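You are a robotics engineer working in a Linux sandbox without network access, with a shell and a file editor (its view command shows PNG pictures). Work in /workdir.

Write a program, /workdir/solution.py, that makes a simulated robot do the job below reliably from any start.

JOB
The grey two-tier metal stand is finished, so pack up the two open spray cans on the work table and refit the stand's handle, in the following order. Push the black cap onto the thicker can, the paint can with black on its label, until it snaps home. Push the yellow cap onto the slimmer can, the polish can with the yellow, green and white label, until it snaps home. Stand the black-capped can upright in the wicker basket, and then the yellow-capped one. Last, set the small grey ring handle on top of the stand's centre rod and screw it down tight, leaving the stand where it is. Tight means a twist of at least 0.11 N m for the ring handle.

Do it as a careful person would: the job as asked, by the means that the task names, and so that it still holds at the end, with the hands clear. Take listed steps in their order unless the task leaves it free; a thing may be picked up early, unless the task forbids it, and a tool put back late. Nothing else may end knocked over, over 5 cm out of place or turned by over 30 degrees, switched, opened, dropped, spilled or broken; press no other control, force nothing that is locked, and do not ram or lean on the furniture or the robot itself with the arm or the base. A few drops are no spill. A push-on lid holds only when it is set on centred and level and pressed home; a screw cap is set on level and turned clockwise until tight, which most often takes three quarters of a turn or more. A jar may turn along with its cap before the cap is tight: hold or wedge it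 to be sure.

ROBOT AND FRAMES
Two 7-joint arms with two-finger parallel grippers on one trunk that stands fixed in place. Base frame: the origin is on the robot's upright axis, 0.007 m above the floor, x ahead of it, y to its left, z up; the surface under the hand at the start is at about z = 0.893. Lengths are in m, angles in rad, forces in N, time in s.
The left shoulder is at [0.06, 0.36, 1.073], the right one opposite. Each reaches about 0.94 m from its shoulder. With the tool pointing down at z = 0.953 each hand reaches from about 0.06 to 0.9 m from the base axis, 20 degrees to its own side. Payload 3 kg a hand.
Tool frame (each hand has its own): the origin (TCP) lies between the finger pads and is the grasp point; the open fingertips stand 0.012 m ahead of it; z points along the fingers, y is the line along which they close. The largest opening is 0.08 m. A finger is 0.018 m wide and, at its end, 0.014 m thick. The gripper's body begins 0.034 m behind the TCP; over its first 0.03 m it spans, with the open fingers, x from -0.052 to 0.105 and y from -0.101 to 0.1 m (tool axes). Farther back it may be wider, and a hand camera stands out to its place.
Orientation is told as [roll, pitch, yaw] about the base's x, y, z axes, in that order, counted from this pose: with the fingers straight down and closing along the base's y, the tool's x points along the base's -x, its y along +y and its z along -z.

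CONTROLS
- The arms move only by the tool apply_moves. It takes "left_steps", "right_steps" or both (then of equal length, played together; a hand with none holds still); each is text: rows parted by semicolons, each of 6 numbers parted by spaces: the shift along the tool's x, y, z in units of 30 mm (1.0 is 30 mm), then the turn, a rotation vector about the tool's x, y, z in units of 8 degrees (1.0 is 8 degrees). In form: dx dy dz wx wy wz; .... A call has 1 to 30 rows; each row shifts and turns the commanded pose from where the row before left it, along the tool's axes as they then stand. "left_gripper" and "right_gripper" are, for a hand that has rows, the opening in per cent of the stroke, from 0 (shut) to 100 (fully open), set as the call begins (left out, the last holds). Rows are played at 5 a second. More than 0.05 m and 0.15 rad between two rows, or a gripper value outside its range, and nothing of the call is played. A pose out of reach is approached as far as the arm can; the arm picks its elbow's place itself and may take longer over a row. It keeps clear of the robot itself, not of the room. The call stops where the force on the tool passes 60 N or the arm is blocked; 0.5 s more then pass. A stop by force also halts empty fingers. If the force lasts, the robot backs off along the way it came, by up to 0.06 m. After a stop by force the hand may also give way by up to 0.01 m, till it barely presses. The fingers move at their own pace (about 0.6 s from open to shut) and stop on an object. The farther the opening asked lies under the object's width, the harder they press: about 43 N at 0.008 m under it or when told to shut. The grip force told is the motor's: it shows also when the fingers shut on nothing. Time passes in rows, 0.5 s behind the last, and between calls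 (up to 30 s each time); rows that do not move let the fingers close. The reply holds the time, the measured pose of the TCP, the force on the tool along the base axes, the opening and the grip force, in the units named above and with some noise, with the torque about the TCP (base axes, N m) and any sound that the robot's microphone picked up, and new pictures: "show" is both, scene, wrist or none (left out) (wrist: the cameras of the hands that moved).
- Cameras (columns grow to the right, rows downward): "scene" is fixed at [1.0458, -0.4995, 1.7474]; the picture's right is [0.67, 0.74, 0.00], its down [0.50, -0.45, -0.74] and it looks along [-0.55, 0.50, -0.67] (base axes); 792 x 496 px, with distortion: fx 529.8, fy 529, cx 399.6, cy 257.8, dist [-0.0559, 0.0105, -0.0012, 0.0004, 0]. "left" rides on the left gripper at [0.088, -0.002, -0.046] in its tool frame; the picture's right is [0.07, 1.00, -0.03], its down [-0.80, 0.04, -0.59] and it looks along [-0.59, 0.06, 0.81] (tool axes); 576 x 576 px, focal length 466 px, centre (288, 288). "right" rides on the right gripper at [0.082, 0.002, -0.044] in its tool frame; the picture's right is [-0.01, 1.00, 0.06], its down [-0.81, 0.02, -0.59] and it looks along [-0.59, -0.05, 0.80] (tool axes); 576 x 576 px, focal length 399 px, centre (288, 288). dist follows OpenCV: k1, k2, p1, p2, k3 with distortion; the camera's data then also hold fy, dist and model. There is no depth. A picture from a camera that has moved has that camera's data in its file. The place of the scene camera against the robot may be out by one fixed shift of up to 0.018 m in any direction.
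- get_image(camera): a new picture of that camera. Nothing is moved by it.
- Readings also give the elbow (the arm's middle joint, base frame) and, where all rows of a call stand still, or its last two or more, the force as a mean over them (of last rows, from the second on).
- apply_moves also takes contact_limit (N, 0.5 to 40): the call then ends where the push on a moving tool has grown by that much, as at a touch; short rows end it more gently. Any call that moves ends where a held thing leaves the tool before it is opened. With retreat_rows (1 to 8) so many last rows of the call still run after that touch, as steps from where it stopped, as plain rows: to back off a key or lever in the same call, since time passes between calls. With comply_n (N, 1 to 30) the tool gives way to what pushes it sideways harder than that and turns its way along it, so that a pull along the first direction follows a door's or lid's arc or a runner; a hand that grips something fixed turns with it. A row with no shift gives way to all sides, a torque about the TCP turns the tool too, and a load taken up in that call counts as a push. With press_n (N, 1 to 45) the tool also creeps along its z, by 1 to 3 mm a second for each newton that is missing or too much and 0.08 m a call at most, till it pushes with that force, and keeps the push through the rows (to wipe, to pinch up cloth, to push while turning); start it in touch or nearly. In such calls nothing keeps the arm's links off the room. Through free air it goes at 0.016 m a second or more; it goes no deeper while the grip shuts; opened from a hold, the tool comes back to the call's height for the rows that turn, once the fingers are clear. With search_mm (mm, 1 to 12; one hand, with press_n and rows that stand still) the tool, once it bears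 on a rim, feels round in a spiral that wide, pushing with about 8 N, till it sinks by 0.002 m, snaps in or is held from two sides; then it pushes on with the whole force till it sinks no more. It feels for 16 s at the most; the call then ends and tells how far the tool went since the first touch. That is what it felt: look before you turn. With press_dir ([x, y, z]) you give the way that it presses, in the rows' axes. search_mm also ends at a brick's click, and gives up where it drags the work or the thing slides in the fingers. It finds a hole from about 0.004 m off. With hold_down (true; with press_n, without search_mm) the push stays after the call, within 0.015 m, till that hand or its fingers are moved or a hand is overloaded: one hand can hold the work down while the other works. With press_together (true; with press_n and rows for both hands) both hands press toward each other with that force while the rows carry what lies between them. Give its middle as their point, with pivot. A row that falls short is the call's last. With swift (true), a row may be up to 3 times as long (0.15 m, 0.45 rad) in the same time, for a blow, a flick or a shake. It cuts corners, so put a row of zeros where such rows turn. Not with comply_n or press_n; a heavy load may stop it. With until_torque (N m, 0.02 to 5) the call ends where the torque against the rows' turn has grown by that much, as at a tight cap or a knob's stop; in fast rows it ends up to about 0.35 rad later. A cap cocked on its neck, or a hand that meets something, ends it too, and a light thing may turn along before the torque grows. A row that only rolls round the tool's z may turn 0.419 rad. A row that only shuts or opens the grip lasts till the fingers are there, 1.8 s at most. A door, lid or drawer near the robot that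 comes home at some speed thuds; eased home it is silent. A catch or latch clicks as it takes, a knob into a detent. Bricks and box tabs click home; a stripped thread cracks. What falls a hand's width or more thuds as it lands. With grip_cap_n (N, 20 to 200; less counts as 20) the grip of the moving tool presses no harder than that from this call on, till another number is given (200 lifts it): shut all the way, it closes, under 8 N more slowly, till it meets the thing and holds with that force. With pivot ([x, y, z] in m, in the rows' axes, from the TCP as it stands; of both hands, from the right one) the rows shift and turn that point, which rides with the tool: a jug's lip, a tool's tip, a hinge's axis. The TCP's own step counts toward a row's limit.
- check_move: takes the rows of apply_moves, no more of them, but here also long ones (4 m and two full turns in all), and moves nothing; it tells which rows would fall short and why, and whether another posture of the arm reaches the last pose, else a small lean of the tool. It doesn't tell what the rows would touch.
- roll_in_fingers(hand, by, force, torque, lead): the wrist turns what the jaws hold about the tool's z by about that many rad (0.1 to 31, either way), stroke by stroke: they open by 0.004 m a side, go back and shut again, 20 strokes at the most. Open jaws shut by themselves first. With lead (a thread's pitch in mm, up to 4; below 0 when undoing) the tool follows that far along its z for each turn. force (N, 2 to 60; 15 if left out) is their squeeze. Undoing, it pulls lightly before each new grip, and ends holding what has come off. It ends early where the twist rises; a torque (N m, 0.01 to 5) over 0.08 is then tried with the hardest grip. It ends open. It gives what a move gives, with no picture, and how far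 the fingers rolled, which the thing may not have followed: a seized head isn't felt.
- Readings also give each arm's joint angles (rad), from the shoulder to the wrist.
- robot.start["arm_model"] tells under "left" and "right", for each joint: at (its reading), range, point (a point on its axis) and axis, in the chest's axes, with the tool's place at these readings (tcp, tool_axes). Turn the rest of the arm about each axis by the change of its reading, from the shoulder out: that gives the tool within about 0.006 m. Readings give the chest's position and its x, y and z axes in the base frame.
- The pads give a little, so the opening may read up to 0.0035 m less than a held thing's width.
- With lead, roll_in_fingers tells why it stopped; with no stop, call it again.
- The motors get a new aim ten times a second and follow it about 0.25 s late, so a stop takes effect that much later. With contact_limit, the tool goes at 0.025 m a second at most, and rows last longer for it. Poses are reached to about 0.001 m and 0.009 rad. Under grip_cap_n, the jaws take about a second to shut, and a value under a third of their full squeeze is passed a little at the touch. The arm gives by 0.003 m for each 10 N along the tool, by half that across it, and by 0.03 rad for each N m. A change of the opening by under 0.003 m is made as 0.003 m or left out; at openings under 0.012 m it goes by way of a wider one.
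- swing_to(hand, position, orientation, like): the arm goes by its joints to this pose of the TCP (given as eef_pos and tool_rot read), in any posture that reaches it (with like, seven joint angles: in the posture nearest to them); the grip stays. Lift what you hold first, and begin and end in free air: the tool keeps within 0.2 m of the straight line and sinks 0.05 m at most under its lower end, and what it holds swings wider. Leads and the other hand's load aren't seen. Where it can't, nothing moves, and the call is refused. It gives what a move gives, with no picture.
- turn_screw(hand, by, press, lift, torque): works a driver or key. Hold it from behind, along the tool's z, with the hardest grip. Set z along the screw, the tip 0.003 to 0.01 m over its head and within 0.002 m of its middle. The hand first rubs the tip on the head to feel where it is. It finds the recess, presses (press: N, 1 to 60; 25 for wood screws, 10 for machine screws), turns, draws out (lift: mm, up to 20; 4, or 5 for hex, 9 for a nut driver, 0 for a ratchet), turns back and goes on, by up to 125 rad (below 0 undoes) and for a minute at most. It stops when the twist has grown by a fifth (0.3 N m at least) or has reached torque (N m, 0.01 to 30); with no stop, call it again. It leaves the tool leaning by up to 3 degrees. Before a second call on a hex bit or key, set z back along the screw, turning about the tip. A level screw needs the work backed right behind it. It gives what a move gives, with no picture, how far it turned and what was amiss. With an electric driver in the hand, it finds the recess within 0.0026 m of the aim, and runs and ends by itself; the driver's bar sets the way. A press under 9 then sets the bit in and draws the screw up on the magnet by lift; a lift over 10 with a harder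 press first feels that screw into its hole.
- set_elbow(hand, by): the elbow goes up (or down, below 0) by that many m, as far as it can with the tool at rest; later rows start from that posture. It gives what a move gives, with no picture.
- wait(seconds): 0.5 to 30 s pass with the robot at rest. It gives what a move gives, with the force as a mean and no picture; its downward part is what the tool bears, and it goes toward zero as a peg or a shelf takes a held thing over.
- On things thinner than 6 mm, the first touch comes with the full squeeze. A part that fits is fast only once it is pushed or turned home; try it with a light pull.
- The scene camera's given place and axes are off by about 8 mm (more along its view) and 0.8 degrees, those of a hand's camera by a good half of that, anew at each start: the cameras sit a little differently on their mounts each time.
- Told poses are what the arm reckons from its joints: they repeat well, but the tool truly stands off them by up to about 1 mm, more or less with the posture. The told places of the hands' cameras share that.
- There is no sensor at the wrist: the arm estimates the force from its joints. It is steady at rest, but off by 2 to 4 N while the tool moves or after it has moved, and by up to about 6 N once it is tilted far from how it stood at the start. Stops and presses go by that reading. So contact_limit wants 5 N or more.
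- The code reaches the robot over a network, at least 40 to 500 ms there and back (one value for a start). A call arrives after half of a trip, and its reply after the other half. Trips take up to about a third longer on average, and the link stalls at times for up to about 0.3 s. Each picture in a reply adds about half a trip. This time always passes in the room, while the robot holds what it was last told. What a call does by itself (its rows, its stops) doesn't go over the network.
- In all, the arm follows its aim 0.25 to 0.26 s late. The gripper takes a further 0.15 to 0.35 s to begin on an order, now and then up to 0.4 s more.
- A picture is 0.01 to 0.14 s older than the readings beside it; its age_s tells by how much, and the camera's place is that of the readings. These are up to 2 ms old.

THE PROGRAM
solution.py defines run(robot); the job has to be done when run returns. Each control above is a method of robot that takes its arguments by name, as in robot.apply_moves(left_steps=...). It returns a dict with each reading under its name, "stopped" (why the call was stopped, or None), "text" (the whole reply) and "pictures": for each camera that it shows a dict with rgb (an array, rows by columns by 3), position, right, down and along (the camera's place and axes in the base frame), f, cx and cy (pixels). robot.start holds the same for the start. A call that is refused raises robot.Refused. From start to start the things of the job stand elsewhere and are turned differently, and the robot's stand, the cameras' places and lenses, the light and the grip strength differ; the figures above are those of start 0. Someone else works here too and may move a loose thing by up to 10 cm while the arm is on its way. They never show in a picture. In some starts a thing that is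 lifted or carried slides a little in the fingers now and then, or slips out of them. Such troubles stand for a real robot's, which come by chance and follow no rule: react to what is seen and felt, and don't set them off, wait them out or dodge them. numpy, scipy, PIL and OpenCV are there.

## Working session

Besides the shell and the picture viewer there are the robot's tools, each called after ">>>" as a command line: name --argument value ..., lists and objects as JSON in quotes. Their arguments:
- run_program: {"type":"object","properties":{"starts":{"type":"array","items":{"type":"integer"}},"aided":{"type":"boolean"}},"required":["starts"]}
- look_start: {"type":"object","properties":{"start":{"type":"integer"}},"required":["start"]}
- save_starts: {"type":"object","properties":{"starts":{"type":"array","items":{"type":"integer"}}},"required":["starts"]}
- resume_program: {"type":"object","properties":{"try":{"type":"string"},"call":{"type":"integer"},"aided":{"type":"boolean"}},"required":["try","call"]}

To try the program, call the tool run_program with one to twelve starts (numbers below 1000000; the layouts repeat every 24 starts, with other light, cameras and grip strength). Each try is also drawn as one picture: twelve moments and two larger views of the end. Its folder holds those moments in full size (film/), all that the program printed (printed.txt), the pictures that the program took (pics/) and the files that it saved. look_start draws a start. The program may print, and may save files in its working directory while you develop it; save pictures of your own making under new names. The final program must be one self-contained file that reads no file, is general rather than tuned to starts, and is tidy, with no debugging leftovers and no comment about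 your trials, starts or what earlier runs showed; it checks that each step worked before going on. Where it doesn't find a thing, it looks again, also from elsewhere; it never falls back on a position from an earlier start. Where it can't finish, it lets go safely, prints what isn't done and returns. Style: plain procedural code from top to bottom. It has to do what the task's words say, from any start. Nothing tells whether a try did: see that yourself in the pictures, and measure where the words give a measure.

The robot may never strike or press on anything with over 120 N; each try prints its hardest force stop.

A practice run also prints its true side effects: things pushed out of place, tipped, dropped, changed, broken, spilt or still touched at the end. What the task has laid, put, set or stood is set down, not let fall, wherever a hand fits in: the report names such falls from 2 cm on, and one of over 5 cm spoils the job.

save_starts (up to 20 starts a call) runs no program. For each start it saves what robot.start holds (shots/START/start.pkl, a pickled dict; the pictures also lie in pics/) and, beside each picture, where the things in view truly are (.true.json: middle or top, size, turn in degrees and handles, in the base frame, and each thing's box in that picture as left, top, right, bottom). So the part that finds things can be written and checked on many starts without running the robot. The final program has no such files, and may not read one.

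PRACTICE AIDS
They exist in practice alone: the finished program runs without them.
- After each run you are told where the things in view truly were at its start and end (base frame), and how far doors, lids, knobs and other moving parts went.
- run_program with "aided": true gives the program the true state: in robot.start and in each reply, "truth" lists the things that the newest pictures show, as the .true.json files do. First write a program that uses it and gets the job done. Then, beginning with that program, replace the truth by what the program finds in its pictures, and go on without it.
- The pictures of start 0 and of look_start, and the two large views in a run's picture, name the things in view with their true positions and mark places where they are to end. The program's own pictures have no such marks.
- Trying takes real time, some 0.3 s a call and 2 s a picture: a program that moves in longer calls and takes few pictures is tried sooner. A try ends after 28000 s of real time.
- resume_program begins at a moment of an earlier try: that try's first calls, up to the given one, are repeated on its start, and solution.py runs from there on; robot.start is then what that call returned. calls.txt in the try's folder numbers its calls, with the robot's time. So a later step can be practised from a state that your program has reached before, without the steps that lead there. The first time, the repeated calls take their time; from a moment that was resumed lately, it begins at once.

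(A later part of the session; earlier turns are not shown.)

```bash
cd /workdir && cat parts/40_move.py
```

```text
# ---------------------------------------------------------------- moving

def act(control, **arguments):
    """Call one of the robot's controls, and note from its sounds whether a cap has snapped on or popped off."""
    STATE["reading"] = getattr(STATE["robot"], control)(**arguments)
    sounds = re.findall("snap|pop", " ".join(re.findall("heard:(.*)", STATE["reading"]["text"])))
    if sounds:
        tool = pose("left" if "left_steps" in arguments else arguments.get("hand", "right"))[0]
        things = [*WORLD["things"].values(), *WORLD["lost"].values(), *map(held_thing, STATE["held"])]
        can = min(things, key=lambda thing: np.linalg.norm(middle_of(thing) - tool) + 9 * ("can" not in thing["name"]))
        part = {can["name"].split()[0] + " cap"}
        STATE["done"] = STATE["done"] | part if sounds[-1] == "snap" else STATE["done"] - part
    return STATE["reading"]


def rows_through(hand, stops, step, sweep):
    """Rows that take the hand from where it is through these poses."""
    poses = [pose(hand)]
    for stop in stops:
        poses += between(hand, poses[-1], stop, step, sweep)
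    return [np.concatenate([(b[0] - a[0]) @ a[1] / 0.03, turn_between(a[1], b[1]) @ a[1] / np.radians(8)])
            for a, b in zip(poses, poses[1:])]


def still(count):
    return [np.zeros(6)] * count


def play(rows, **options):
    """Play rows for one or both hands, in as many calls as it takes, up to the first stop."""
    length = max(len(some) for some in rows.values())
    for first in range(0, length, 30):
        steps = {hand + "_steps": "; ".join(" ".join("%.5f" % value for value in row)
                                            for row in (some + still(length - len(some)))[first:first + 30])
                 for hand, some in rows.items()}
        if act("apply_moves", **steps, **options)["stopped"]:
            break
    return STATE["reading"]


def move(hand, *stops, step=0.035, sweep=0.13, **options):
    return play({hand: rows_through(hand, stops, step, sweep)}, **options)


def shifted(at, shift):
    return at[0] + shift, at[1]


def backed(at, distance):
    return shifted(at, -distance * at[1][:, 2])


def set_fingers(hand, opening):
    """Open or shut the fingers and wait for them; gives the opening that they reach."""
    play({hand: still(1)}, **{hand + "_gripper": min(100.0, 100 * opening / 0.08)})
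    return read(hand, "width")


def in_frame(thing, at):
    """A thing as it lies in a frame with this pose."""
    return dict(thing, position=(thing["position"] - at[0]) @ at[1], axes=at[1].T @ thing["axes"])


def from_frame(thing, at):
    return dict(thing, position=at[0] + at[1] @ thing["position"], axes=at[1] @ thing["axes"])


def tool_for(held, goal):
    """The tool's pose that brings a thing, as it lies in the hand, to the pose of goal."""
    axes = goal["axes"] @ held["axes"].T
    return goal["position"] - axes @ held["position"], axes


def holder(name):
    return next((hand for hand, load in STATE["held"].items() if load["name"] == name), None)


def held_thing(hand):
    return from_frame(STATE["held"][hand], pose(hand))


def loaded_hand(hand):
    load = [thing_balls(STATE["held"][hand])] if hand in STATE["held"] else []
    return np.vstack([hand_balls(read(hand, "width"))] + load)


def slack(hand):
    """How far the hand's load could slide down and still be held."""
    return thing_balls(held_thing(hand))[:, 2].max() - pose(hand)[0][2] if hand in STATE["held"] else 0.0


def check_load(hand):
    """Give up the step if what the hand held is gone."""
    if hand in STATE["held"]:
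        if STATE["reading"]["stopped"]:
            act("wait", seconds=0.5)
        if read(hand, "width") < 0.5 * STATE["held"][hand]["width"]:
            thing = held_thing(hand)
            del STATE["held"][hand]
            WORLD["lost"][thing["name"]] = thing
            set_fingers(hand, thing["opening"])
            raise RuntimeError("the %s slipped out of the fingers" % thing["name"])


def go(hand, *stops, **options):
    """Move through free air, and give up the step unless the hand arrives with its load."""
    stopped = move(hand, *stops, **options)["stopped"]
    check_load(hand)
    position, axes = pose(hand)
    if stopped or np.linalg.norm(position - stops[-1][0]) > 0.012 or np.sum(axes * stops[-1][1]) < 1 + 2 * np.cos(0.08):
        STATE["missed"].append((hand, stops[-1]))
        raise RuntimeError("the %s hand did not reach its place" % hand)


def in_reach(hand, stops):
    """Whether the arm itself says that it can follow these poses."""
    rows = rows_through(hand, stops, 0.3, 0.5)
    text = "; ".join(" ".join("%.5f" % value for value in row) for row in rows[:30])
    return "fall short" not in STATE["robot"].check_move(**{hand + "_steps": text})["text"]


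def raise_elbow(hand):
    """Bring the elbow back up if it has drifted to one side."""
    if np.linalg.norm(read(hand, "elbow") - arm_shape(hand, [pose(hand)])[0][0, :2, :3].mean(axis=0)) > 0.06:
        act("set_elbow", hand=hand, by=0.1)


def rise(hand, height):
    """Go straight up by this much, or as far as the arm and the things over the hand allow."""
    poses = [shifted(pose(hand), UP * part) for part in np.linspace(0, height, 12)]
    gaps, spares = margins(hand, poses, loaded_hand(hand), all_but())
    free = np.logical_and.accumulate((gaps > min(gaps[0] - 0.002, 0.01)) & (spares >= min(spares[0], 0)))
    move(hand, poses[free.sum() - 1], step=0.015)
    check_load(hand)


def travel(hand, choices):
    """Go round all obstacles to the first of the choices that can be reached, and tell which it was.

    A choice is a list of poses: the hand goes to the first, and must be able to go on through the rest.
    """
    room, step = (max(0.035, slack(hand)), 0.03) if hand in STATE["held"] else (0.06, 0.04)
    raise_elbow(hand)
    for index, poses in enumerate(choices[:12]):
        stops = route(hand, pose(hand), poses[0], loaded_hand(hand), room)
        if stops and in_reach(hand, stops + poses[1:]):
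            go(hand, *stops, step=step)
            return index
    raise RuntimeError("the %s hand finds no free way" % hand)
```

```bash
cd /workdir && cat parts/50_look.py parts/60_handle.py
```

```text
# ---------------------------------------------------------------- looking

# Poses high above the table from which the two cameras see all of it: x, y, height, lean ahead, spin.
SURVEY = {"left": [(0.36, 0.4, 0.52, -0.1, 0.0), (0.5, 0.44, 0.52, 0.0, -1.2), (0.66, 0.32, 0.49, 0.7, -3.0),
                   (0.6, 0.12, 0.48, 0.3, -0.8), (0.42, 0.05, 0.48, 0.0, 0.9)],
          "right": [(0.4, -0.1, 0.48, 0.0, 0.7), (0.6, -0.55, 0.5, 0.35, 1.5), (0.64, -0.36, 0.48, 0.75, 2.9),
                    (0.4, -0.52, 0.52, -0.1, 0.0), (0.46, -0.26, 0.5, -0.15, -0.8)]}


def high_pose(x, y, height, lean, spin):
    return np.array([x, y, WORLD["table"] + height]), oriented([0, -lean, 0], spin)


def park(hand):
    """Bring the hand up beside its shoulder, and the arm into its usual posture."""
    rest = high_pose(0.34, 1.15 * shoulder(hand)[1], 0.5, 0.0, 0.0)
    if np.linalg.norm(pose(hand)[0] - rest[0]) > 0.02:
        travel(hand, [[rest]])
    if np.abs(read(hand, "joint angles")[[2, 4]]).max() > 0.3:
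        act("swing_to", hand=hand, position=read(hand, "eef_pos").tolist(),
            orientation=read(hand, "tool_rot").tolist(), like=[0, -0.3, 0, 1.6, 0, 1.9, 0])


def look(*hands):
    """Views from these hands as they stand, at rest."""
    pictures = play({hand: still(1) for hand in hands}, show="wrist")["pictures"]
    return [make_view(hand, pictures[hand]) for hand in hands]


def unhidden(view, thing):
    """The view without the pixels where its own hand's load or the other arm hides a thing."""
    view = dict(view, open=view["open"].copy())
    if view["hand"] in STATE["held"] and view["hand"] != holder(thing["name"]):
        load = held_thing(view["hand"])
        points = whole_outline(load, view)[0]
        cover(view, to_base(load, points + 0.002 * unit(points - points.mean(axis=0))))
    for *middle, radius in arm_balls(other_hand(view["hand"])):
        away, depth = np.linalg.norm(middle - view["position"]), (middle - view["position"]) @ view["axes"][:, 2]
        if away < np.linalg.norm(middle_of(thing) - view["position"]) and depth > 0.5 * away:
            centre = project(view, np.array(middle)).astype(int).tolist()
            cv2.circle(view["open"], centre, int(view["f"] * (radius + 0.003) / depth), 0.0, -1)
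    return view


def hidden_share(hand, eye, targets):
    """The share of these points that the other arm or a thing hides from eye."""
    lines = eye + (targets - eye) * np.linspace(0.1, 1 - 0.05 / np.linalg.norm(targets[0] - eye), 25)[:, None, None]
    balls = arm_balls(other_hand(hand))
    gaps = [distance_to(thing, lines) for thing in all_but()]
    gaps.append((np.linalg.norm(lines[:, :, None] - balls[:, :3], axis=-1) - balls[:, 3]).min(axis=2))
    return np.mean(np.min(gaps, axis=(0, 1)) < 0.005)


def point_camera(hand, target, eyes, tall=0.0):
    """Bring the camera to the handiest of these places from which it sees a target of this height."""
    rolls, targets = np.arange(0.1, 6.3, np.pi / 6), target + np.outer(np.linspace(-0.5, 0.5, 7), UP * tall)
    poses = [tool_for(STATE["mount"][hand], {"position": eye, "axes": frame(target - eye, heading(roll))})
             for eye in eyes for roll in rolls]
    gaps, spares = margins(hand, poses, loaded_hand(hand), all_but())
    costs = np.repeat([3 * hidden_share(hand, eye, targets) + 2 * np.linalg.norm(eye - target) for eye in eyes], 12)
    costs += effort(hand, poses) + [np.linalg.norm(at[0] - pose(hand)[0]) for at in poses]
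    travel(hand, [[poses[k]] for k in np.argsort(costs) if gaps[k] > 0.04 and spares[k] > 0.005])


def watch(hand, target, tall, distances, slopes):
    """Bring the camera of the other hand to where it sees target from the side; gives both hands' views."""
    towards = bearing(shoulder(other_hand(hand)) - target)
    point_camera(other_hand(hand), target, [target + away * unit(heading(towards + angle) + slope * UP)
                                            for angle in (-0.7, -0.35, 0.0, 0.35, 0.7)
                                            for away in distances for slope in slopes], tall)
    return look(*HANDS)


def survey():
    """Views of the whole table from both hands."""
    views = []
    for stops in zip(SURVEY["left"], SURVEY["right"]):
        rows = {hand: rows_through(hand, [high_pose(*stop)], 0.04, 0.14) + still(1) for hand, stop in zip(HANDS, stops)}
        reply = play(rows, show="wrist")
        if reply["stopped"]:
            raise RuntimeError("the look round the table was stopped: %s" % reply["stopped"])
        views += [make_view(hand, reply["pictures"][hand]) for hand in HANDS]
    return views


def remember(thing):
    thing = WORLD["things"][thing["name"]] = dict(thing, cost=0.0)
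    WORLD["lost"].pop(thing["name"], None)
    return thing


def lose(name):
    WORLD["lost"][name] = WORLD["things"].pop(name)


def candidates(name, views, area):
    """Where the views seem to show a thing, best first. One that has been lost may also have fallen over."""
    sized = [thing for thing in [*WORLD["lost"].values(), *all_but()] if thing["name"].split()[0] == name.split()[0]]
    scale = sized[0]["scale"] if sized else 1.0 if name == "stand" else None
    found = find_standing(name, views, area, scale)
    if "colour" in SHAPES[name] and WORLD["lost"] and sized and not (found and found[0]["merit"] > 0.85):
        found += find_fallen(make_thing(name, np.zeros(3), scale=scale), views, area)
    return found


def seek(name, views, area=WORK_AREA):
    """Look for a thing in these views, and remember it if it is there."""
    found = [find_basket(views)] if name == "basket" else candidates(name, views, area)
    cap = name.replace("capped can", "cap")
    if cap != name and cap not in STATE["done"]:
        found += candidates(name.replace("capped ", ""), views, area)
    found = [thing for thing in found if thing and thing["merit"] > 0.55]
    if found and remember(max(found, key=lambda thing: thing["merit"]))["name"] != name:
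        WORLD["lost"][cap] = dict(WORLD["lost"].pop(name), name=cap)
        raise RuntimeError("the %s has come off its can" % cap)


def first_look():
    """Measure the table and the cameras, and find the things of the job and the paint tin."""
    views = look(*HANDS) + survey()
    if not calibrate(views):
        raise RuntimeError("the table's height could not be measured")
    for view in views[-2:]:
        STATE["mount"][view["hand"]] = in_frame({key: view[key] for key in ("position", "axes")}, pose(view["hand"]))
    names = ("basket", "stand", "tin", "yellow can", "black can", "yellow cap", "black cap", "ring")
    for name in names:
        seek(name, views)
    for name in names:
        if name != "tin":
            known(name)
    STATE["done"].add("look")


def refit(thing, views):
    """The thing fitted anew near its known pose, or None if the views don't show it there."""
    reaches = (0.003, 0.002, 0.002, 0.0015) if thing["name"] == "ring" else (0.005, 0.004, 0.003, 0.002)
    fitted = fit_outline(thing, [unhidden(view, thing) for view in views], SLIDE + SPIN, reaches)
    fitted["merit"] = backing(fitted, 1)
    return fitted if fitted["merit"] > 0.4 else None


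def confirm(name, views):
    """See that a thing is where it is thought to be, or give up the step."""
    thing = refit(known(name), views)
    if not thing:
        lose(name)
        raise RuntimeError("the %s is not where it should be" % name)
    other_way = refit(flipped(thing), views) if name.endswith("cap") else None
    if other_way and other_way["merit"] > thing["merit"] + 0.1:
        remember(other_way)
        raise RuntimeError("the %s lies the other way round" % name)
    return remember(thing)


def look_round(middle):
    """Views of a place on the table from high up on several sides, by the nearer of the free hands."""
    hand = min(HANDS, key=lambda side: np.linalg.norm(shoulder(side) - middle) + 9 * (side in STATE["held"]))
    for side in HANDS:
        if side not in STATE["held"] and pose(side)[0][2] < WORLD["table"] + 0.3:
            rise(side, WORLD["table"] + 0.33 - pose(side)[0][2])
    if other_hand(hand) not in STATE["held"]:
        park(other_hand(hand))
    towards, views = bearing(shoulder(hand) - middle), []
    for sideways in (-0.2, 0.0, 0.2):
        eyes = [middle + heading(towards) * nearer + heading(towards + np.pi / 2) * sideways + UP * height
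                for nearer in (0.2, 0.3, 0.42) for height in (0.44, 0.5)]
        try:
            point_camera(hand, middle + UP * 0.05, eyes)
        except RuntimeError:
            continue
        views += look(hand)
    return views


def known(name):
    """A thing's pose; if that isn't known, it is searched for, first where it was last and then all over."""
    places = [(0.62, -0.15), (0.62, 0.2), (0.85, 0.0), (0.85, -0.35), (0.6, -0.55), (0.7, 0.4)]
    if name in WORLD["lost"]:
        last = WORLD["lost"][name]["position"][:2]
        places = [last] + sorted(places, key=lambda place: np.linalg.norm(place - last))
    for place in places:
        if name in WORLD["things"]:
            break
        middle = np.append(place, WORLD["table"])
        views = look_round(middle)
        if views:
            seek(name, views, around(middle, 0.28))
    if name not in WORLD["things"]:
        raise LookupError("the %s was not found" % name)
    return WORLD["things"][name]


def measure_basket():
    """Look down into the basket from over its corners, which shows how it leans; gives these views."""
    basket = known("basket")
    middle, views = to_base(basket, UP * 0.12), []
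    park("left")
    for corner in ((1, 1), (1, -1), (-1, -1), (-1, 1)):
        offset = basket["axes"] @ np.append(np.multiply(corner, 0.1), 0)
        inward = heading(bearing(shoulder("right") - middle))
        eyes = [middle + offset + UP * height + inward * nearer for height in (0.34, 0.4) for nearer in (0.03, 0.08)]
        point_camera("right", middle, eyes)
        views += look("right")
    basket = fit_basket(basket, views, ()) if "fresh" in basket else None
    if not basket or basket["merit"] < 0.75:
        basket = find_basket(views)
    if not basket or np.linalg.norm(to_base(basket, UP * 0.12) - middle) > 0.15:
        lose("basket")
        raise RuntimeError("the basket is not where it should be")
    remember(dict(basket, fresh=True))
    return views


# ---------------------------------------------------------------- taking and setting down

WIDE_OPEN = 0.08
LOOSE = ("black can", "yellow can", "black capped can", "yellow capped can", "black cap", "yellow cap")


def axis_grips(thing, tilts, share=0.5, beyond=0.0):
    """How a can or cap lies in a hand that leans from its axis by each of these angles (degrees).

    The fingers hold it as near to this share of its height as they can, and this far at most beyond where it is
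    best held. Tilts that the palm forbids are left out.
    """
    alone, grips = make_thing(thing["name"], np.zeros(3), scale=thing["scale"]), []
    heights = np.arange(SHAPES[thing["name"]]["grip"] + beyond, 0.0115, -0.002) * thing["scale"][2]
    spots = list(itertools.product(heights, np.arange(0, 0.0065, 0.001)))
    spots.sort(key=lambda spot: abs(spot[0] - share * size_of(thing, "height")) + 4 * spot[1])
    for tilt in np.radians(tilts):
        axes = oriented([0, -tilt, 0], 0.0)
        poses = [backed((UP * height, axes), back) for height, back in spots]
        clear = distance_to(alone, placed(PALM, poses)[..., :3]).min(axis=1) > 0.002
        if clear.any():
            grips.append(dict(in_frame(alone, poses[clear.argmax()]), opening=WIDE_OPEN,
                              width=2 * size_of(thing, "radius")))
    return grips


def side_grips(can):
    """The grips on a capped can that keep the wrist highest.

    The pads hold the body, since a cap is easily levered off, and if it can be well below the cap's edge.
    """
    shape = SHAPES[can["name"]]
    return [dict(grip, cost=cost) for lower, cost in ((0.014, 0.0), (0.0, 0.5))
            for grip in axis_grips(can, range(-66, -91, -2), (shape["grip"] - lower) / shape["height"])[:1]]


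def spun(thing, count=36):
    """A round thing in the poses that look the same."""
    return [dict(thing, axes=thing["axes"] @ turn(UP * 2 * np.pi * k / count)) for k in range(count)]


def spun_like(thing, other):
    return dict(thing, axes=frame(thing["axes"][:, 2], other["axes"][:, 0]))


def ways_to_hold(hand, grip, places, things):
    """Costs and poses, cheapest first, in which the open hand fits round a thing at any of these places."""
    poses = [tool_for(grip, place) for place in places]
    reached = [k for k in np.flatnonzero(arm_shape(hand, poses)[2] > 0) if poses[k][1][2, 2] < 0.1] if poses else []
    if not reached:
        return []
    poses, costs = [poses[k] for k in reached], np.array([places[k].get("cost", 0.0) for k in reached])
    near = [step for at in poses for step in (at, backed(at, 0.04), backed(at, 0.08), shifted(at, UP * 0.03))]
    room = margins(hand, near, hand_balls(grip["opening"]), things, False)
    gaps, spares = np.reshape(room, (2, -1, 4)).min(axis=2)
    costs += effort(hand, poses) + np.interp(gaps, (0.005, 0.014, 0.03), (1.3, 0.4, 0))
    return [(costs[k], poses[k]) for k in np.argsort(costs) if gaps[k] > 0.005 and spares[k] > 0]


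def carrying_costs(hand, starts, ways):
    """The cost of each way to hold a load when coming from each start: a long turn tips the load of a leaning tool."""
    spins, ends = ([lean_and_spin(hand, *at)[1] for at in poses] for poses in (starts, [at for _, at in ways]))
    turns, lean = np.abs(np.subtract.outer(spins, ends)), np.linalg.norm(lean_and_spin(hand, *starts[0])[0])
    return [cost for cost, _ in ways] + 0.1 * turns + 2 * lean ** 2 * (turns > LEVEL_TURN - 0.05)


def grip_plans(grips, starts, goals, hands=HANDS, gone=(), met=()):
    """Ways to take a thing so that it can be brought to one of the goals, cheapest first.

    Things that will be gone by then are in nobody's way, nor are those that the load is to meet at its goal.
    """
    plans = []
    for grip, hand in itertools.product(grips, hands):
        picks = ways_to_hold(hand, grip, starts, all_but(grip["name"], *gone))
        ways = ways_to_hold(hand, grip, goals if picks else [], all_but(grip["name"], *gone, *met))
        if ways:
            later = carrying_costs(hand, [at for _, at in picks], ways).min(axis=1) + grip.get("cost", 0.0)
            some = [{"cost": cost + more, "hand": hand, "grip": grip, "pose": at} for (cost, at), more in zip(picks, later)]
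            plans += sorted(some, key=lambda plan: plan["cost"])[:3]
    return sorted(plans, key=lambda plan: plan["cost"])


def free_spots(thing, reach=0.72, count=6):
    """Places on the bare table near a thing and within this reach of the right shoulder, best first.

    They have room round them and, if it can be, lie off the right arm's way to the other cans.
    """
    spots = level_grid((near_edge() + 0.05, -0.4), (0.85, 0.2), 0.02, WORLD["table"]).reshape(-1, 3)
    spots = spots[np.linalg.norm(spots[:, None] - WORLD["bare"], axis=2).min(axis=1) < 0.04]
    room, in_the_way = np.full(len(spots), 0.14), np.zeros(len(spots))
    for other in all_but(thing["name"]):
        for height in (0.0, 0.08, 0.13):
            room = np.minimum(room, distance_to(other, spots + UP * height) + 0.03 * (size_of(other, "height") < 0.07))
        if "can" in other["name"]:
            wrist = other["position"] + 0.2 * heading(bearing(shoulder("right") - other["position"]))
            in_the_way += np.maximum(0.16 - np.linalg.norm(spots - wrist, axis=1), 0)
    stretch = np.maximum(np.linalg.norm((spots - shoulder("right"))[:, :2], axis=1) - reach, 0)
    chosen = []
    for k in np.argsort(2 * stretch + in_the_way + 0.3 * np.linalg.norm(spots - thing["position"], axis=1) - room):
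        if room[k] > 0.075 and all(np.linalg.norm(spots[k] - spot) > 0.07 for spot in chosen):
            chosen.append(spots[k])
    return chosen[:count]


def let_go(hand, opening=WIDE_OPEN, distance=0.08):
    """Open the hand and draw it back; what it held is taken to stay where it is."""
    if hand in STATE["held"]:
        remember(held_thing(hand))
        del STATE["held"][hand]
    set_fingers(hand, opening)
    move(hand, backed(pose(hand), 0.02), step=0.005)
    move(hand, backed(pose(hand), distance - 0.02), step=0.015)


def take(name, plans):
    """Take and lift a thing by the first plan that can be reached, after a last look at it; gives the hand."""
    if not plans:
        raise RuntimeError("no hand can get at the %s" % name)
    hand = plans[0]["hand"]
    plans = [plan for plan in plans if plan["hand"] == hand]
    park(other_hand(hand))
    if read(hand, "width") < WIDE_OPEN - 0.005:
        set_fingers(hand, WIDE_OPEN)
    plan = plans[travel(hand, [[backed(plan["pose"], 0.085), plan["pose"]] for plan in plans])]
    at, grip = tool_for(in_frame(known(name), plan["pose"]), confirm(name, look(hand))), plan["grip"]
    go(hand, backed(at, 0.07), step=0.01, **{hand + "_gripper": 100 * grip["opening"] / WIDE_OPEN})
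    stopped = move(hand, at, step=0.01, contact_limit=8)["stopped"]
    width = 0.0 if stopped and np.linalg.norm(pose(hand)[0] - at[0]) > 0.003 else set_fingers(hand, 0.0)
    if not -0.01 < width - grip["width"] < 0.004 or width < 0.003:
        STATE["missed"].append((hand, at))
        let_go(hand, grip["opening"])
        lose(name)
        raise RuntimeError("the fingers did not close on the %s as they should" % name)
    del WORLD["things"][name]
    STATE["held"][hand] = dict(grip, width=width)
    go(hand, shifted(at, UP * 0.014), step=0.005)
    return hand


def fit_load(hand, views, reaches, widest):
    """The load fitted in the tool's frame, and whether it has plainly slid down or swung, by up to an angle."""
    views = [in_frame(unhidden(view, held_thing(hand)), pose(hand)) for view in views]
    held, down = STATE["held"][hand], unit(-UP @ pose(hand)[1] * [1, 0, 1])
    stayed = fit_outline(held, views, SLIDE + RISE, reaches)
    moved = fit_best([from_frame(held, (down * slid, turn([0, swing, 0])))
                      for slid in np.arange(0, max(slack(hand), 0.01), 0.003)
                      for swing in sorted(np.linspace(-widest, widest, 15), key=abs)],
                     views, SLIDE + RISE + SWING, reaches)
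    plain = backing(moved, 1) > 0.45 and moved["support"].sum() > stayed["support"].sum() + 0.15
    return moved if plain else stayed, plain


def measure_load(hand, view):
    """See from one side whether a can or cap has moved in the fingers; how far off it seems to be is not trusted."""
    held, at = STATE["held"][hand], pose(hand)
    seen, moved = fit_load(hand, [view], (0.007, 0.005, 0.004, 0.004), 0.24)
    if moved:
        swung = from_frame(held, (np.zeros(3), seen["axes"] @ held["axes"].T))
        down, sight = unit(-UP @ at[1] * [1, 0, 1]), in_frame(view, at)["position"] - middle_of(seen)
        slid = np.linalg.lstsq(np.column_stack([down, sight]), seen["position"] - swung["position"], rcond=None)[0][0]
        STATE["held"][hand] = dict(swung, position=swung["position"] + max(slid, 0) * down)
    return held_thing(hand)


def touch_down(hand, at, leeway):
    """Lower the hand gently till it meets something; tells whether it did so within leeway of this pose.

    With a load it may also stop higher up, as far as that can have slid down in the fingers.
    """
    for _ in range(3):
        stopped = None
        if pose(hand)[0][2] > at[0][2] + 0.016:
            stopped = move(hand, shifted(at, UP * 0.012), step=0.01, contact_limit=6)["stopped"]
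        stopped = stopped or move(hand, shifted(at, -UP * (leeway + 0.005)), step=0.002, contact_limit=6)["stopped"]
        check_load(hand)
        if not stopped or pose(hand)[0][2] < at[0][2] + 0.004 or read(hand, "contact_force")[2] > 5:
            break
    return bool(stopped) and -leeway < pose(hand)[0][2] - at[0][2] < max(leeway, slack(hand))


def hover(hand, places, height, besides=()):
    """Carry the load to this height over the handiest of the places; gives the tool's pose for that place."""
    ways = ways_to_hold(hand, STATE["held"][hand], places, all_but(*besides))
    if not ways:
        raise RuntimeError("there is no room for the %s" % STATE["held"][hand]["name"])
    ways = [ways[k][1] for k in np.argsort(carrying_costs(hand, [pose(hand)], ways)[0])]
    return ways[travel(hand, [[shifted(at, UP * height), at] for at in ways])]


def lower_and_let_go(hand):
    position, axes = pose(hand)
    move(hand, (np.append(position[:2], WORLD["table"] + 0.012), axes), step=0.005, contact_limit=6)
    let_go(hand)


def set_down(hand, places):
    """Set the load on the table at one of these places, let go, and see that it stays."""
    name, opening = STATE["held"][hand]["name"], STATE["held"][hand]["opening"]
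    at = hover(hand, places, 0.02)
    goal = from_frame(STATE["held"][hand], at)
    if not touch_down(hand, at, 0.015):
        rise(hand, 0.005)
        lower_and_let_go(hand)
        lose(name)
        raise RuntimeError("the %s did not come to rest where it should" % name)
    let_go(hand, opening)
    remember(goal)
    confirm(name, look(hand))


def resting_places(thing, spots, lean, directions=9):
    """Groups of like poses in which a thing rests on one of the spots, on an end or leaning by this angle."""
    directions, spins = (directions, 2) if np.sin(lean) > 0.1 else (1, 36)
    return [spun(dict(toppled(thing, spot, lean, 2 * np.pi * k / directions), cost=0.3 * rank + 2 * abs(np.sin(2 * lean))),
                 spins) for rank, spot in enumerate(spots) for k in range(directions)]


def upright_places(thing, spots):
    return sum(resting_places(thing, spots, 0.0), [])


def posture(thing):
    """1 for a thing that stands upright, 0 if it lies on its side, -1 if it stands on its head."""
    return round(thing["axes"][2, 2])


def any_grips(thing):
    """Grips by which to move a thing aside. One that has fallen may be held anywhere along it, and trail."""
    if posture(thing) < 1:
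        tilts = [side * tilt for side in (-1, 1) for tilt in (45, 60, 120, 135, 150)] + [180]
        grips = axis_grips(thing, tilts, 0.5, 0.05 * ("capped" in thing["name"]))
        shares = (0.12, 0.3, 0.48, 0.68) if "can" in thing["name"] else (0.5,)
        grips += [grip for share in shares for grip in axis_grips(thing, (-90, 90), share)]
        return [dict(grip, cost=20 * np.linalg.norm(middle_of(grip))) for grip in grips]
    if "capped" in thing["name"]:
        return side_grips(thing)
    tilts = (-90, -82, -75, -68, -60, -45, -30, 0, 30, 45, 60)
    return axis_grips(thing, tilts, 0.72 if "can" in thing["name"] else 0.5)


def ways_to_move(name):
    thing = known(name)
    return grip_plans(any_grips(thing), spun(thing), spun(thing))


def cheap(plans, limit):
    return bool(plans) and plans[0]["cost"] < limit


def helpful_move(names, planner, limit=np.inf):
    """Plans to move one of these things to a free spot that leaves the planner a cheap way; each has its "places"."""
    for thing in [WORLD["things"][name] for name in names if name in WORLD["things"] and ways_to_move(name)]:
        spots, good = free_spots(thing, count=6 if posture(thing) else 3), []
        for ways in resting_places(thing, spots, np.arccos(posture(thing))):
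            remember(ways[0])
            plans = planner() if len(good) < (3 if posture(thing) else 12) else []
            if cheap(plans, limit):
                good.append([dict(way, cost=way["cost"] + 0.5 * plans[0]["cost"]) for way in ways])
        remember(thing)
        plans = grip_plans(any_grips(thing), spun(thing), sum(good, []))
        if plans:
            return [dict(plan, places=sum(good, [])) for plan in plans]
    return []


def make_room(planner, name, limit=np.inf):
    """The planner's plans for a step with the named thing; if none is cheap, that or another thing is moved first."""
    neighbours = [other for other in LOOSE if other != name]
    for _ in range(2):
        plans = planner()
        moves = [] if cheap(plans, limit) else helpful_move([name] + neighbours, planner, limit)
        if not cheap(plans, limit) and not moves and not ways_to_move(name):
            moves = helpful_move(neighbours, lambda: ways_to_move(name))
        if not moves:
            return plans
        set_down(take(moves[0]["grip"]["name"], moves), moves[0]["places"])
    return planner()


def righting_plans(name):
    """Plans, each with its "places", to stand a fallen can up or to tip a cap from its head onto its side."""
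    thing = known(name)
    spots = free_spots(thing, count=3)
    if name.endswith("cap"):
        grips = axis_grips(thing, (-160, -150, 120, 128, 135))
        places = [way for lean in np.radians((90, 100, 110)) for way in sum(resting_places(thing, spots, lean, 18), [])]
    else:
        grips = [dict(grip, cost=5 * abs(share - 0.48)) for share in (0.48, 0.35, 0.68)
                 for grip in axis_grips(thing, (-90, -80, 80, 90), share)]
        places = upright_places(thing, spots)
    return [dict(plan, places=places) for plan in grip_plans(grips, spun(thing), places)]


def turn_up(name, wanted=1):
    """Find a can or cap, and turn it up till it has this posture."""
    for _ in range(3):
        if posture(known(name)) >= wanted:
            return
        plans = make_room(lambda: righting_plans(name), name, 4.0)
        set_down(take(name, plans), plans[0]["places"])
    raise RuntimeError("the %s does not stay as it is set down" % name)
```

```bash
cd /workdir && cat parts/70_cans.py parts/80_ring.py parts/90_job.py
```

```text
# ---------------------------------------------------------------- the cans

def seated_cap(colour):
    """The cap as it sits on its can."""
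    can = known(colour + " can")
    rise_to_seat = SHAPES[colour + " capped can"]["height"] - SHAPES[colour + " cap"]["height"]
    return make_thing(colour + " cap", to_base(can, UP * rise_to_seat), can["axes"], can["scale"])


def capping_plans(colour):
    """Plans to bring the cap over its can; one that lies on its side is turned upright on the way."""
    cap, over = known(colour + " cap"), seated_cap(colour)
    over["position"] += UP * 0.04
    tilts = (0, 15, 30, -30, -45, -60) if posture(cap) else (-105, -90, -75, -60, -45, 45, 60, 75, 90, 105)
    return grip_plans(axis_grips(cap, tilts, 0.45), spun(cap), spun(over), met=(colour + " can",))


def packing_plans(can, gone=()):
    return grip_plans(side_grips(can), spun(can), basket_places(can), ("right",), gone)


def handy_plans(colour):
    """The plans for capping, provided that the capped can will then be easy to bring into the basket."""
    plans, can = capping_plans(colour), dict(known(colour + " can"), name=colour + " capped can")
    gone = (colour + " can", "black cap", "yellow cap", "black capped can")
    return plans if cheap(plans, 2.2) and (floor_rise(can["position"]) or cheap(packing_plans(can, gone), 3.8)) else []


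def fetch_cap(colour):
    """Take the cap, first bringing its can or something in the way to a better place if need be; gives the hand."""
    turn_up(colour + " can")
    turn_up(colour + " cap", 0)
    plans = make_room(lambda: handy_plans(colour), colour + " can")
    return take(colour + " cap", plans or make_room(lambda: capping_plans(colour), colour + " cap"))


def set_cap_on(colour):
    """Set the cap loosely on its can."""
    hand = holder(colour + " cap") or fetch_cap(colour)
    hover(hand, spun(seated_cap(colour)), 0.07, (colour + " can",))
    views = watch(hand, seated_cap(colour)["position"], 0.2, (0.3, 0.38, 0.46, 0.56), (0.3, 0.6))
    measure_load(hand, views[HANDS.index(other_hand(hand))])
    confirm(colour + " can", views)
    at = tool_for(STATE["held"][hand], spun_like(seated_cap(colour), held_thing(hand)))
    go(hand, shifted(at, UP * 0.04), step=0.01)
    if not touch_down(hand, at, 0.007):
        rise(hand, 0.06)
        raise RuntimeError("the %s cap did not go onto its can" % colour)
    del STATE["held"][hand]
    let_go(hand)
    remember(dict(WORLD["things"].pop(colour + " can"), name=colour + " capped can"))
    confirm(colour + " capped can", look(hand))


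def press(hand, force, rows, **options):
    return play({hand: rows}, press_n=force, press_dir=(-UP @ pose(hand)[1]).tolist(), **options)


def fingertip_grips(can):
    """How a capped can lies under shut fingers whose lowest edge rests on the middle of its cap."""
    alone, grips = make_thing(can["name"], np.zeros(3), scale=can["scale"]), []
    for tilt in np.radians((0, 15, 30, -30, -45, -60)):
        axes = oriented([0, -tilt, 0], 0.0)
        tip = np.array([0.007 * np.sign(tilt), 0, 0.012])
        grips.append(dict(in_frame(alone, (UP * size_of(can, "height") - axes @ tip, axes)), opening=0.0))
    return grips


def snap_cap(colour):
    """Push on the cap with shut fingers till it snaps home."""
    turn_up(colour + " capped can")
    can = known(colour + " capped can")
    plans = [(cost + np.linalg.norm(pose(hand)[0] - at[0]), hand, at) for hand in HANDS for grip in fingertip_grips(can)
             for cost, at in ways_to_hold(hand, grip, spun(can), all_but(can["name"]))[:3]]
    if not plans:
        raise RuntimeError("no hand can get at the %s cap" % colour)
    plans.sort(key=lambda plan: plan[0])
    hand = plans[0][1]
    ways = [at for _, side, at in plans if side == hand]
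    if margins(hand, ways[:1], hand_balls(0.0), [])[0][0] < 0.06:
        park(other_hand(hand))
    set_fingers(hand, 0.0)
    at = ways[travel(hand, [[shifted(at, UP * 0.02), at] for at in ways])]
    touched = touch_down(hand, at, 0.01)
    for force in (25, 45):
        if touched and colour + " cap" not in STATE["done"]:
            press(hand, force, still(10))
    if touched and colour + " cap" not in STATE["done"]:
        move(hand, shifted(pose(hand), -UP * 0.002), step=0.0005)
    move(hand, shifted(pose(hand), UP * 0.045), step=0.005)
    set_fingers(hand, WIDE_OPEN)
    if colour + " cap" not in STATE["done"]:
        lose(can["name"])
        raise RuntimeError("the %s cap did not snap home" % colour)


def cap_can(colour):
    if not any(colour + " capped can" in WORLD[kind] for kind in ("things", "lost")):
        set_cap_on(colour)
    if colour + " cap" not in STATE["done"]:
        snap_cap(colour)


def basket_places(can):
    """How a can may be set on the basket's floor, if need be leaning a little to keep the wrist off the rim.

    A basket that is propped on something rocks least with its load at its lower end and toward its higher side.
    """
    basket, radius, places = known("basket"), size_of(can, "radius"), []
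    free, slope = BASKET_CORE * basket["scale"][:2] - radius, basket["axes"][2, :2]
    shares = [share for share in (-0.85, -0.6, -0.3, 0.3, 0.6, 0.85)
              if "yellow" in can["name"] or (abs(share) > 0.5 and share * slope[0] < 0.025)]
    for along, across in itertools.product(shares, (-0.7, -0.35, 0.0, 0.35, 0.7)):
        foot = basket["position"] + basket["axes"] @ np.append(free * [along, across], 0.008)
        cost = 0.2 * abs(across) + slope @ [5 * along, -10 * across]
        if all(distance_to(thing, foot + UP * 0.05) > radius + 0.03 for thing in all_but("basket", can["name"])):
            places += [dict(way, position=foot + UP * lean * radius, axes=way["axes"] @ turn([0, -lean, 0]),
                            cost=cost + 7 * lean)
                       for way in spun(dict(can, axes=basket["axes"]), 24) for lean in (0.0, 0.05, 0.1)]
    return [place for place in places if place["axes"][2, 2] > np.cos(0.16)]


def set_in_basket(colour):
    name, hand = colour + " capped can", "right"
    if not known("basket").get("fresh"):
        measure_basket()
    known("basket")["fresh"] = False
    take(name, make_room(lambda: packing_plans(known(name)), name, 4.8))
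    goal = from_frame(STATE["held"][hand], hover(hand, basket_places(STATE["held"][hand]), 0.1))
    if colour + " cap" not in STATE["done"]:
        raise RuntimeError("the %s cap has come loose" % colour)
    can = measure_load(hand, watch(hand, middle_of(held_thing(hand)), 0.2, (0.42, 0.5, 0.58, 0.66), (0.4, 0.7))[0])
    touched = touch_down(hand, tool_for(STATE["held"][hand], spun_like(goal, can)), 0.015)
    if touched and held_thing(hand)["position"][2] > goal["position"][2] + 0.015:
        measure_load(hand, look("left")[0])
    if not touched or held_thing(hand)["position"][2] > goal["position"][2] + 0.015:
        rise(hand, 0.1)
        raise RuntimeError("the %s did not come to stand on the basket's floor" % name)
    let_go(hand)
    remember(dict(goal, axes=known("basket")["axes"]))
    rise(hand, 0.12)


def check_basket():
    """See which cans stand upright in the basket."""
    views = measure_basket()
    for colour in ("black", "yellow"):
        name = colour + " capped can"
        STATE["done"].discard(colour + " can")
        if name in WORLD["things"] and floor_rise(known(name)["position"]):
            lose(name)
            seek(name, views, around(WORLD["lost"][name]["position"], 0.12))
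            if floor_rise(known(name)["position"]) and known(name)["axes"][2, 2] > 0.97:
                STATE["done"].add(colour + " can")


def pack_can(colour):
    name = colour + " capped can"
    turn_up(name)
    if not floor_rise(known(name)["position"]):
        set_in_basket(colour)
    check_basket()
    if colour + " can" not in STATE["done"]:
        raise RuntimeError("the %s does not stand in the basket" % name)


# ---------------------------------------------------------------- the ring handle

HUB_OPENING, WIRE_OPENING, PINCH_OPENING = 0.036, 0.024, 0.04
SCREW_PUSH, TIGHT = 42, 0.25
# How the ring lies in the hand that pinches the top of its loop, with the hub pointing along the fingers.
PINCHED = {"position": UP * (RING_RADIUS - 0.004), "axes": frame([0, 1, 0], UP), "opening": PINCH_OPENING}


def flat_grip(spot, direction, opening, width, tilt=0.0):
    """How the ring lies in a hand that took it from above at this spot, with the fingertips just off the table."""
    ring = flat_ring((0, 0), 0.0)
    height = WORLD["table"] + 0.0015 + 0.012 * np.cos(tilt) + 0.008 * abs(np.sin(tilt))
    axes = frame(-UP, heading(direction)) @ turn([0, tilt, 0])
    position = np.append(to_base(ring, spot)[:2] - 0.009 * axes[:2, 2], height)
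    return dict(in_frame(ring, (position, axes)), opening=opening, width=width)


def hub_grip():
    return flat_grip(np.array([0.038, 0, 0]), 0.0, HUB_OPENING, 0.016)


def hub_plans(ring):
    return grip_plans([hub_grip()], [ring], [ring], ("right",))


def lay_ring_ready():
    """Take the ring by its wire and lay it where the right hand has room to take its hub."""
    ring = known("ring")
    places = [flat_ring(spot, angle) for spot in free_spots(ring, 0.68, 2) for angle in np.arange(0, 6.2, np.pi / 8)]
    places = [dict(place, cost=plan["cost"]) for place in places for plan in hub_plans(place)]
    for tilts in ((0.0,), (-0.2, 0.2), (-0.45, 0.45)):
        grips = [flat_grip(RING_RADIUS * heading(angle), angle + side * np.pi / 2, WIRE_OPENING, 0.007, tilt)
                 for angle in np.radians(np.arange(60, 301, 15)) for side in (-1, 1) for tilt in tilts]
        plans = grip_plans(grips, [ring], places)
        if plans:
            break
    set_down(take("ring", plans), places)


def measure_ring(hand, views):
    """See how the ring lies between the pads."""
    ring, _ = fit_load(hand, views, (0.004, 0.003, 0.003, 0.002, 0.002), 0.6)
    if backing(ring, 1) > 0.4 and abs(ring["position"][1]) < 0.006:
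        STATE["held"][hand] = dict(ring, position=ring["position"] * [1, 0, 1])
    return held_thing(hand)


def hand_over():
    """The right hand shows the ring by its hub, and the left pinches the top of its loop."""
    places = [(np.array([x, y, WORLD["table"] + height]), frame([0, 1, -1], [0, -1, -1]))
              for height in (0.2, 0.26, 0.32) for x in (0.56, 0.5, 0.44) for y in (-0.05, 0.0, -0.1)]
    pinches = [tool_for(PINCHED, from_frame(STATE["held"]["right"], at)) for at in places]
    rooms = [margins(hand, poses, hand_balls(PINCH_OPENING), all_but(), False)
             for hand, ats in (("right", places), ("left", pinches)) for poses in (ats, [backed(at, 0.08) for at in ats])]
    good = np.all([(gaps > 0.025) & (spares > 0) for gaps, spares in rooms], axis=0)
    travel("right", [[at] for at, fine in zip(places, good) if fine])
    set_fingers("left", PINCH_OPENING)
    ready = backed(tool_for(PINCHED, held_thing("right")), 0.09)
    travel("left", [[shifted(ready, aside * pose("right")[1][:, 2]), ready] for aside in (0.08, 0.06, 0.04)])
    views = look("left")
    go("left", ready)
    at = tool_for(PINCHED, measure_ring("right", views + look(*HANDS)))
    go("left", backed(at, 0.04), step=0.015)
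    go("left", at, step=0.01, contact_limit=10)
    width = set_fingers("left", 0.0)
    if not 0.003 < width < 0.01:
        let_go("left", PINCH_OPENING)
        raise RuntimeError("the left hand missed the ring")
    STATE["held"]["left"] = dict(STATE["held"].pop("right"), width=width, **PINCHED)
    let_go("right", HUB_OPENING, 0.1)
    measure_ring("left", look(*HANDS))


def on_rod(hand):
    """The tool's pose that sets the ring's hub upright on the stand's rod."""
    ring = held_thing(hand)
    flat = unit(ring["axes"][:, 2] * [1, 1, 0])
    top = to_base(known("stand"), UP * SHAPES["stand"]["height"])
    return tool_for(STATE["held"][hand], {"position": top + UP * HUB_END, "axes": frame(flat, -UP)})


def set_ring_on(hand):
    """Lower the ring onto the rod, with its loop facing the other hand's camera."""
    top = to_base(known("stand"), UP * SHAPES["stand"]["height"])
    towards = bearing(shoulder("right") - top)
    over = top + UP * (HUB_END + RING_RADIUS + 0.025)
    travel(hand, [[(over, oriented([0, 0, 0], towards + np.pi / 2 + spin))] for spin in (0.0, 0.3, -0.3)])
    point_camera("right", top + UP * 0.03, [top + heading(towards + angle) * away + UP * height
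                                            for angle in (-0.2, 0, 0.2) for away in (0.24, 0.3, 0.38)
                                            for height in (0.08, 0.14)])
    views = look(*HANDS)
    measure_ring(hand, views)
    confirm("stand", views)
    at = on_rod(hand)
    go(hand, shifted(at, UP * 0.012), step=0.005, sweep=0.05)
    if not touch_down(hand, at, 0.006):
        rise(hand, 0.04)
        raise RuntimeError("the ring missed the rod")


def roll(hand, angle, sweep, **options):
    """Turn the tool clockwise about the stand's rod; tells whether the twist stopped it."""
    start, axis = pose(hand), known("stand")["position"]
    stops = [(axis + turn(-UP * part) @ (start[0] - axis), turn(-UP * part) @ start[1])
             for part in np.linspace(0, angle, int(abs(angle) / sweep) + 2)[1:]]
    return "torque" in (move(hand, *stops, sweep=1.0, **options)["stopped"] or "")


def screw_to(hand, spin):
    """Turn the ring on till the tool has this spin; tells whether it came tight before that.

    The push keeps the light stand from turning along. One rise of the twist may be noise; three in a row are not.
    """
    rises = 0
    for _ in range(12):
        remaining = lean_and_spin(hand, *pose(hand))[1] - spin
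        if rises == 3 or (remaining < 0.05 and not rises):
            break
        press(hand, SCREW_PUSH, still(5))
        angle, sweep = (0.14, 0.02) if rises else (remaining, 0.112)
        rises = rises + 1 if roll(hand, angle, sweep, press_n=SCREW_PUSH, until_torque=TIGHT) else 0
    press(hand, 1, still(8))
    return rises == 3


def thread_holds(hand):
    """Pull lightly on the ring, and see whether the stand follows."""
    start, heights = pose(hand), []
    for lift in (0.0, 0.006, 0.012):
        move(hand, shifted(start, UP * lift), step=0.002)
        guesses = [changed(known("stand"), np.eye(9)[2] * up) for up in np.arange(0, lift + 0.001, 0.002)]
        heights.append(fit_best(guesses, look(other_hand(hand)), RISE, (0.003, 0.002, 0.002))["position"][2])
        if lift and heights[-1] - heights[0] > 0.4 * lift:
            move(hand, start, step=0.002)
            return True
    return False


def start_thread(hand):
    """Give the ring its first part of a turn, and let go of it once it holds."""
    press(hand, 12, still(4))
    roll(hand, 1.3, 0.1, press_n=12)
    press(hand, 1, still(6))
    if not thread_holds(hand):
        rise(hand, 0.03)
        raise RuntimeError("the ring's thread did not take")
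    del STATE["held"][hand]
    set_fingers(hand, WIDE_OPEN)


def screw_ring(hand):
    """Screw the ring down in half turns, with the fingers across its loop and the palm on top of it."""
    spin, stand = lean_and_spin(hand, *pose(hand))[1] + np.pi / 2, known("stand")
    middle = to_base(stand, UP * (SHAPES["stand"]["height"] + HUB_END + RING_RADIUS + WIRE_RADIUS + PALM[0, 2]))
    for stroke in range(10):
        at = (middle, oriented([0, 0, 0], spin + np.pi / 2 * (stroke > 0)))
        move(hand, (pose(hand)[0] + UP * 0.004, pose(hand)[1]), shifted(at, UP * 0.008), sweep=0.14)
        if not touch_down(hand, at, 0.012) or abs(set_fingers(hand, 0.0) - 2 * (RING_RADIUS + WIRE_RADIUS)) > 0.008:
            break
        middle = np.append(middle[:2], pose(hand)[0][2])
        if screw_to(hand, spin - np.pi / 2):
            STATE["done"].add("ring")
            break
        set_fingers(hand, WIDE_OPEN)
    let_go(hand, distance=0.09)
    if "ring" not in STATE["done"]:
        raise LookupError("the ring did not come tight")


def fit_ring():
    if not holder("ring"):
        if not any(plan["cost"] < 2.0 for plan in hub_plans(known("ring"))):
            lay_ring_ready()
        take("ring", hub_plans(known("ring")))
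    if holder("ring") == "right":
        hand_over()
    set_ring_on("left")
    start_thread("left")
    screw_ring("left")


# ---------------------------------------------------------------- the job

def put_aside(hand):
    """Set what the hand holds on a free spot of the table."""
    load = held_thing(hand)
    spots = free_spots(dict(load, position=np.append(load["position"][:2], WORLD["table"])), count=3)
    if load["name"] == "ring":
        set_down(hand, [flat_ring(spot, angle) for spot in spots for angle in np.arange(0, 6.2, np.pi / 8)])
    else:
        set_down(hand, upright_places(load, spots))


def let_go_safely():
    """Set down what the hands still hold, if need be right where they are, and bring them clear."""
    for hand in HANDS:
        for step in (put_aside, lower_and_let_go, park):
            if hand in STATE["held"] or step is park:
                try:
                    step(hand)
                except (RuntimeError, LookupError, STATE["robot"].Refused) as trouble:
                    print("While clearing the %s hand: %s." % (hand, trouble))


# The parts of the job in their order: name, what it asks, and the step that does it with its arguments.
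JOB = [("look", "find the things on the table", first_look),
       ("black cap", "push the black cap onto the paint can", cap_can, "black"),
       ("yellow cap", "push the yellow cap onto the polish can", cap_can, "yellow"),
       ("black can", "stand the black-capped can in the basket", pack_can, "black"),
       ("yellow can", "stand the yellow-capped can in the basket", pack_can, "yellow"),
       ("ring", "screw the ring handle onto the stand", fit_ring)]


def parts_left():
    return [part for part in JOB if part[0] not in STATE["done"]]


def run(robot):
    STATE.update(robot=robot, reading=robot.start)
    STATE["model"] = {hand: {key: np.array(value) for key, value in robot.start["arm_model"][hand].items()}
                      for hand in HANDS}
    tries = []
    while parts_left() and tries.count(parts_left()[0]) < 12:
        tries.append(parts_left()[0])
        name, _, step, *arguments = tries[-1]
        try:
            for hand, load in list(STATE["held"].items()):
                if not (load["name"] == name and (name.endswith("cap") or load["opening"] == PINCH_OPENING)):
                    put_aside(hand)
            step(*arguments)
        except (RuntimeError, robot.Refused) as trouble:
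            print("Trying again, since %s." % trouble)
        except LookupError as trouble:
            print("Giving up, since %s." % trouble)
            break
    let_go_safely()
    for part in parts_left():
        print("Not done: %s." % part[1])
```

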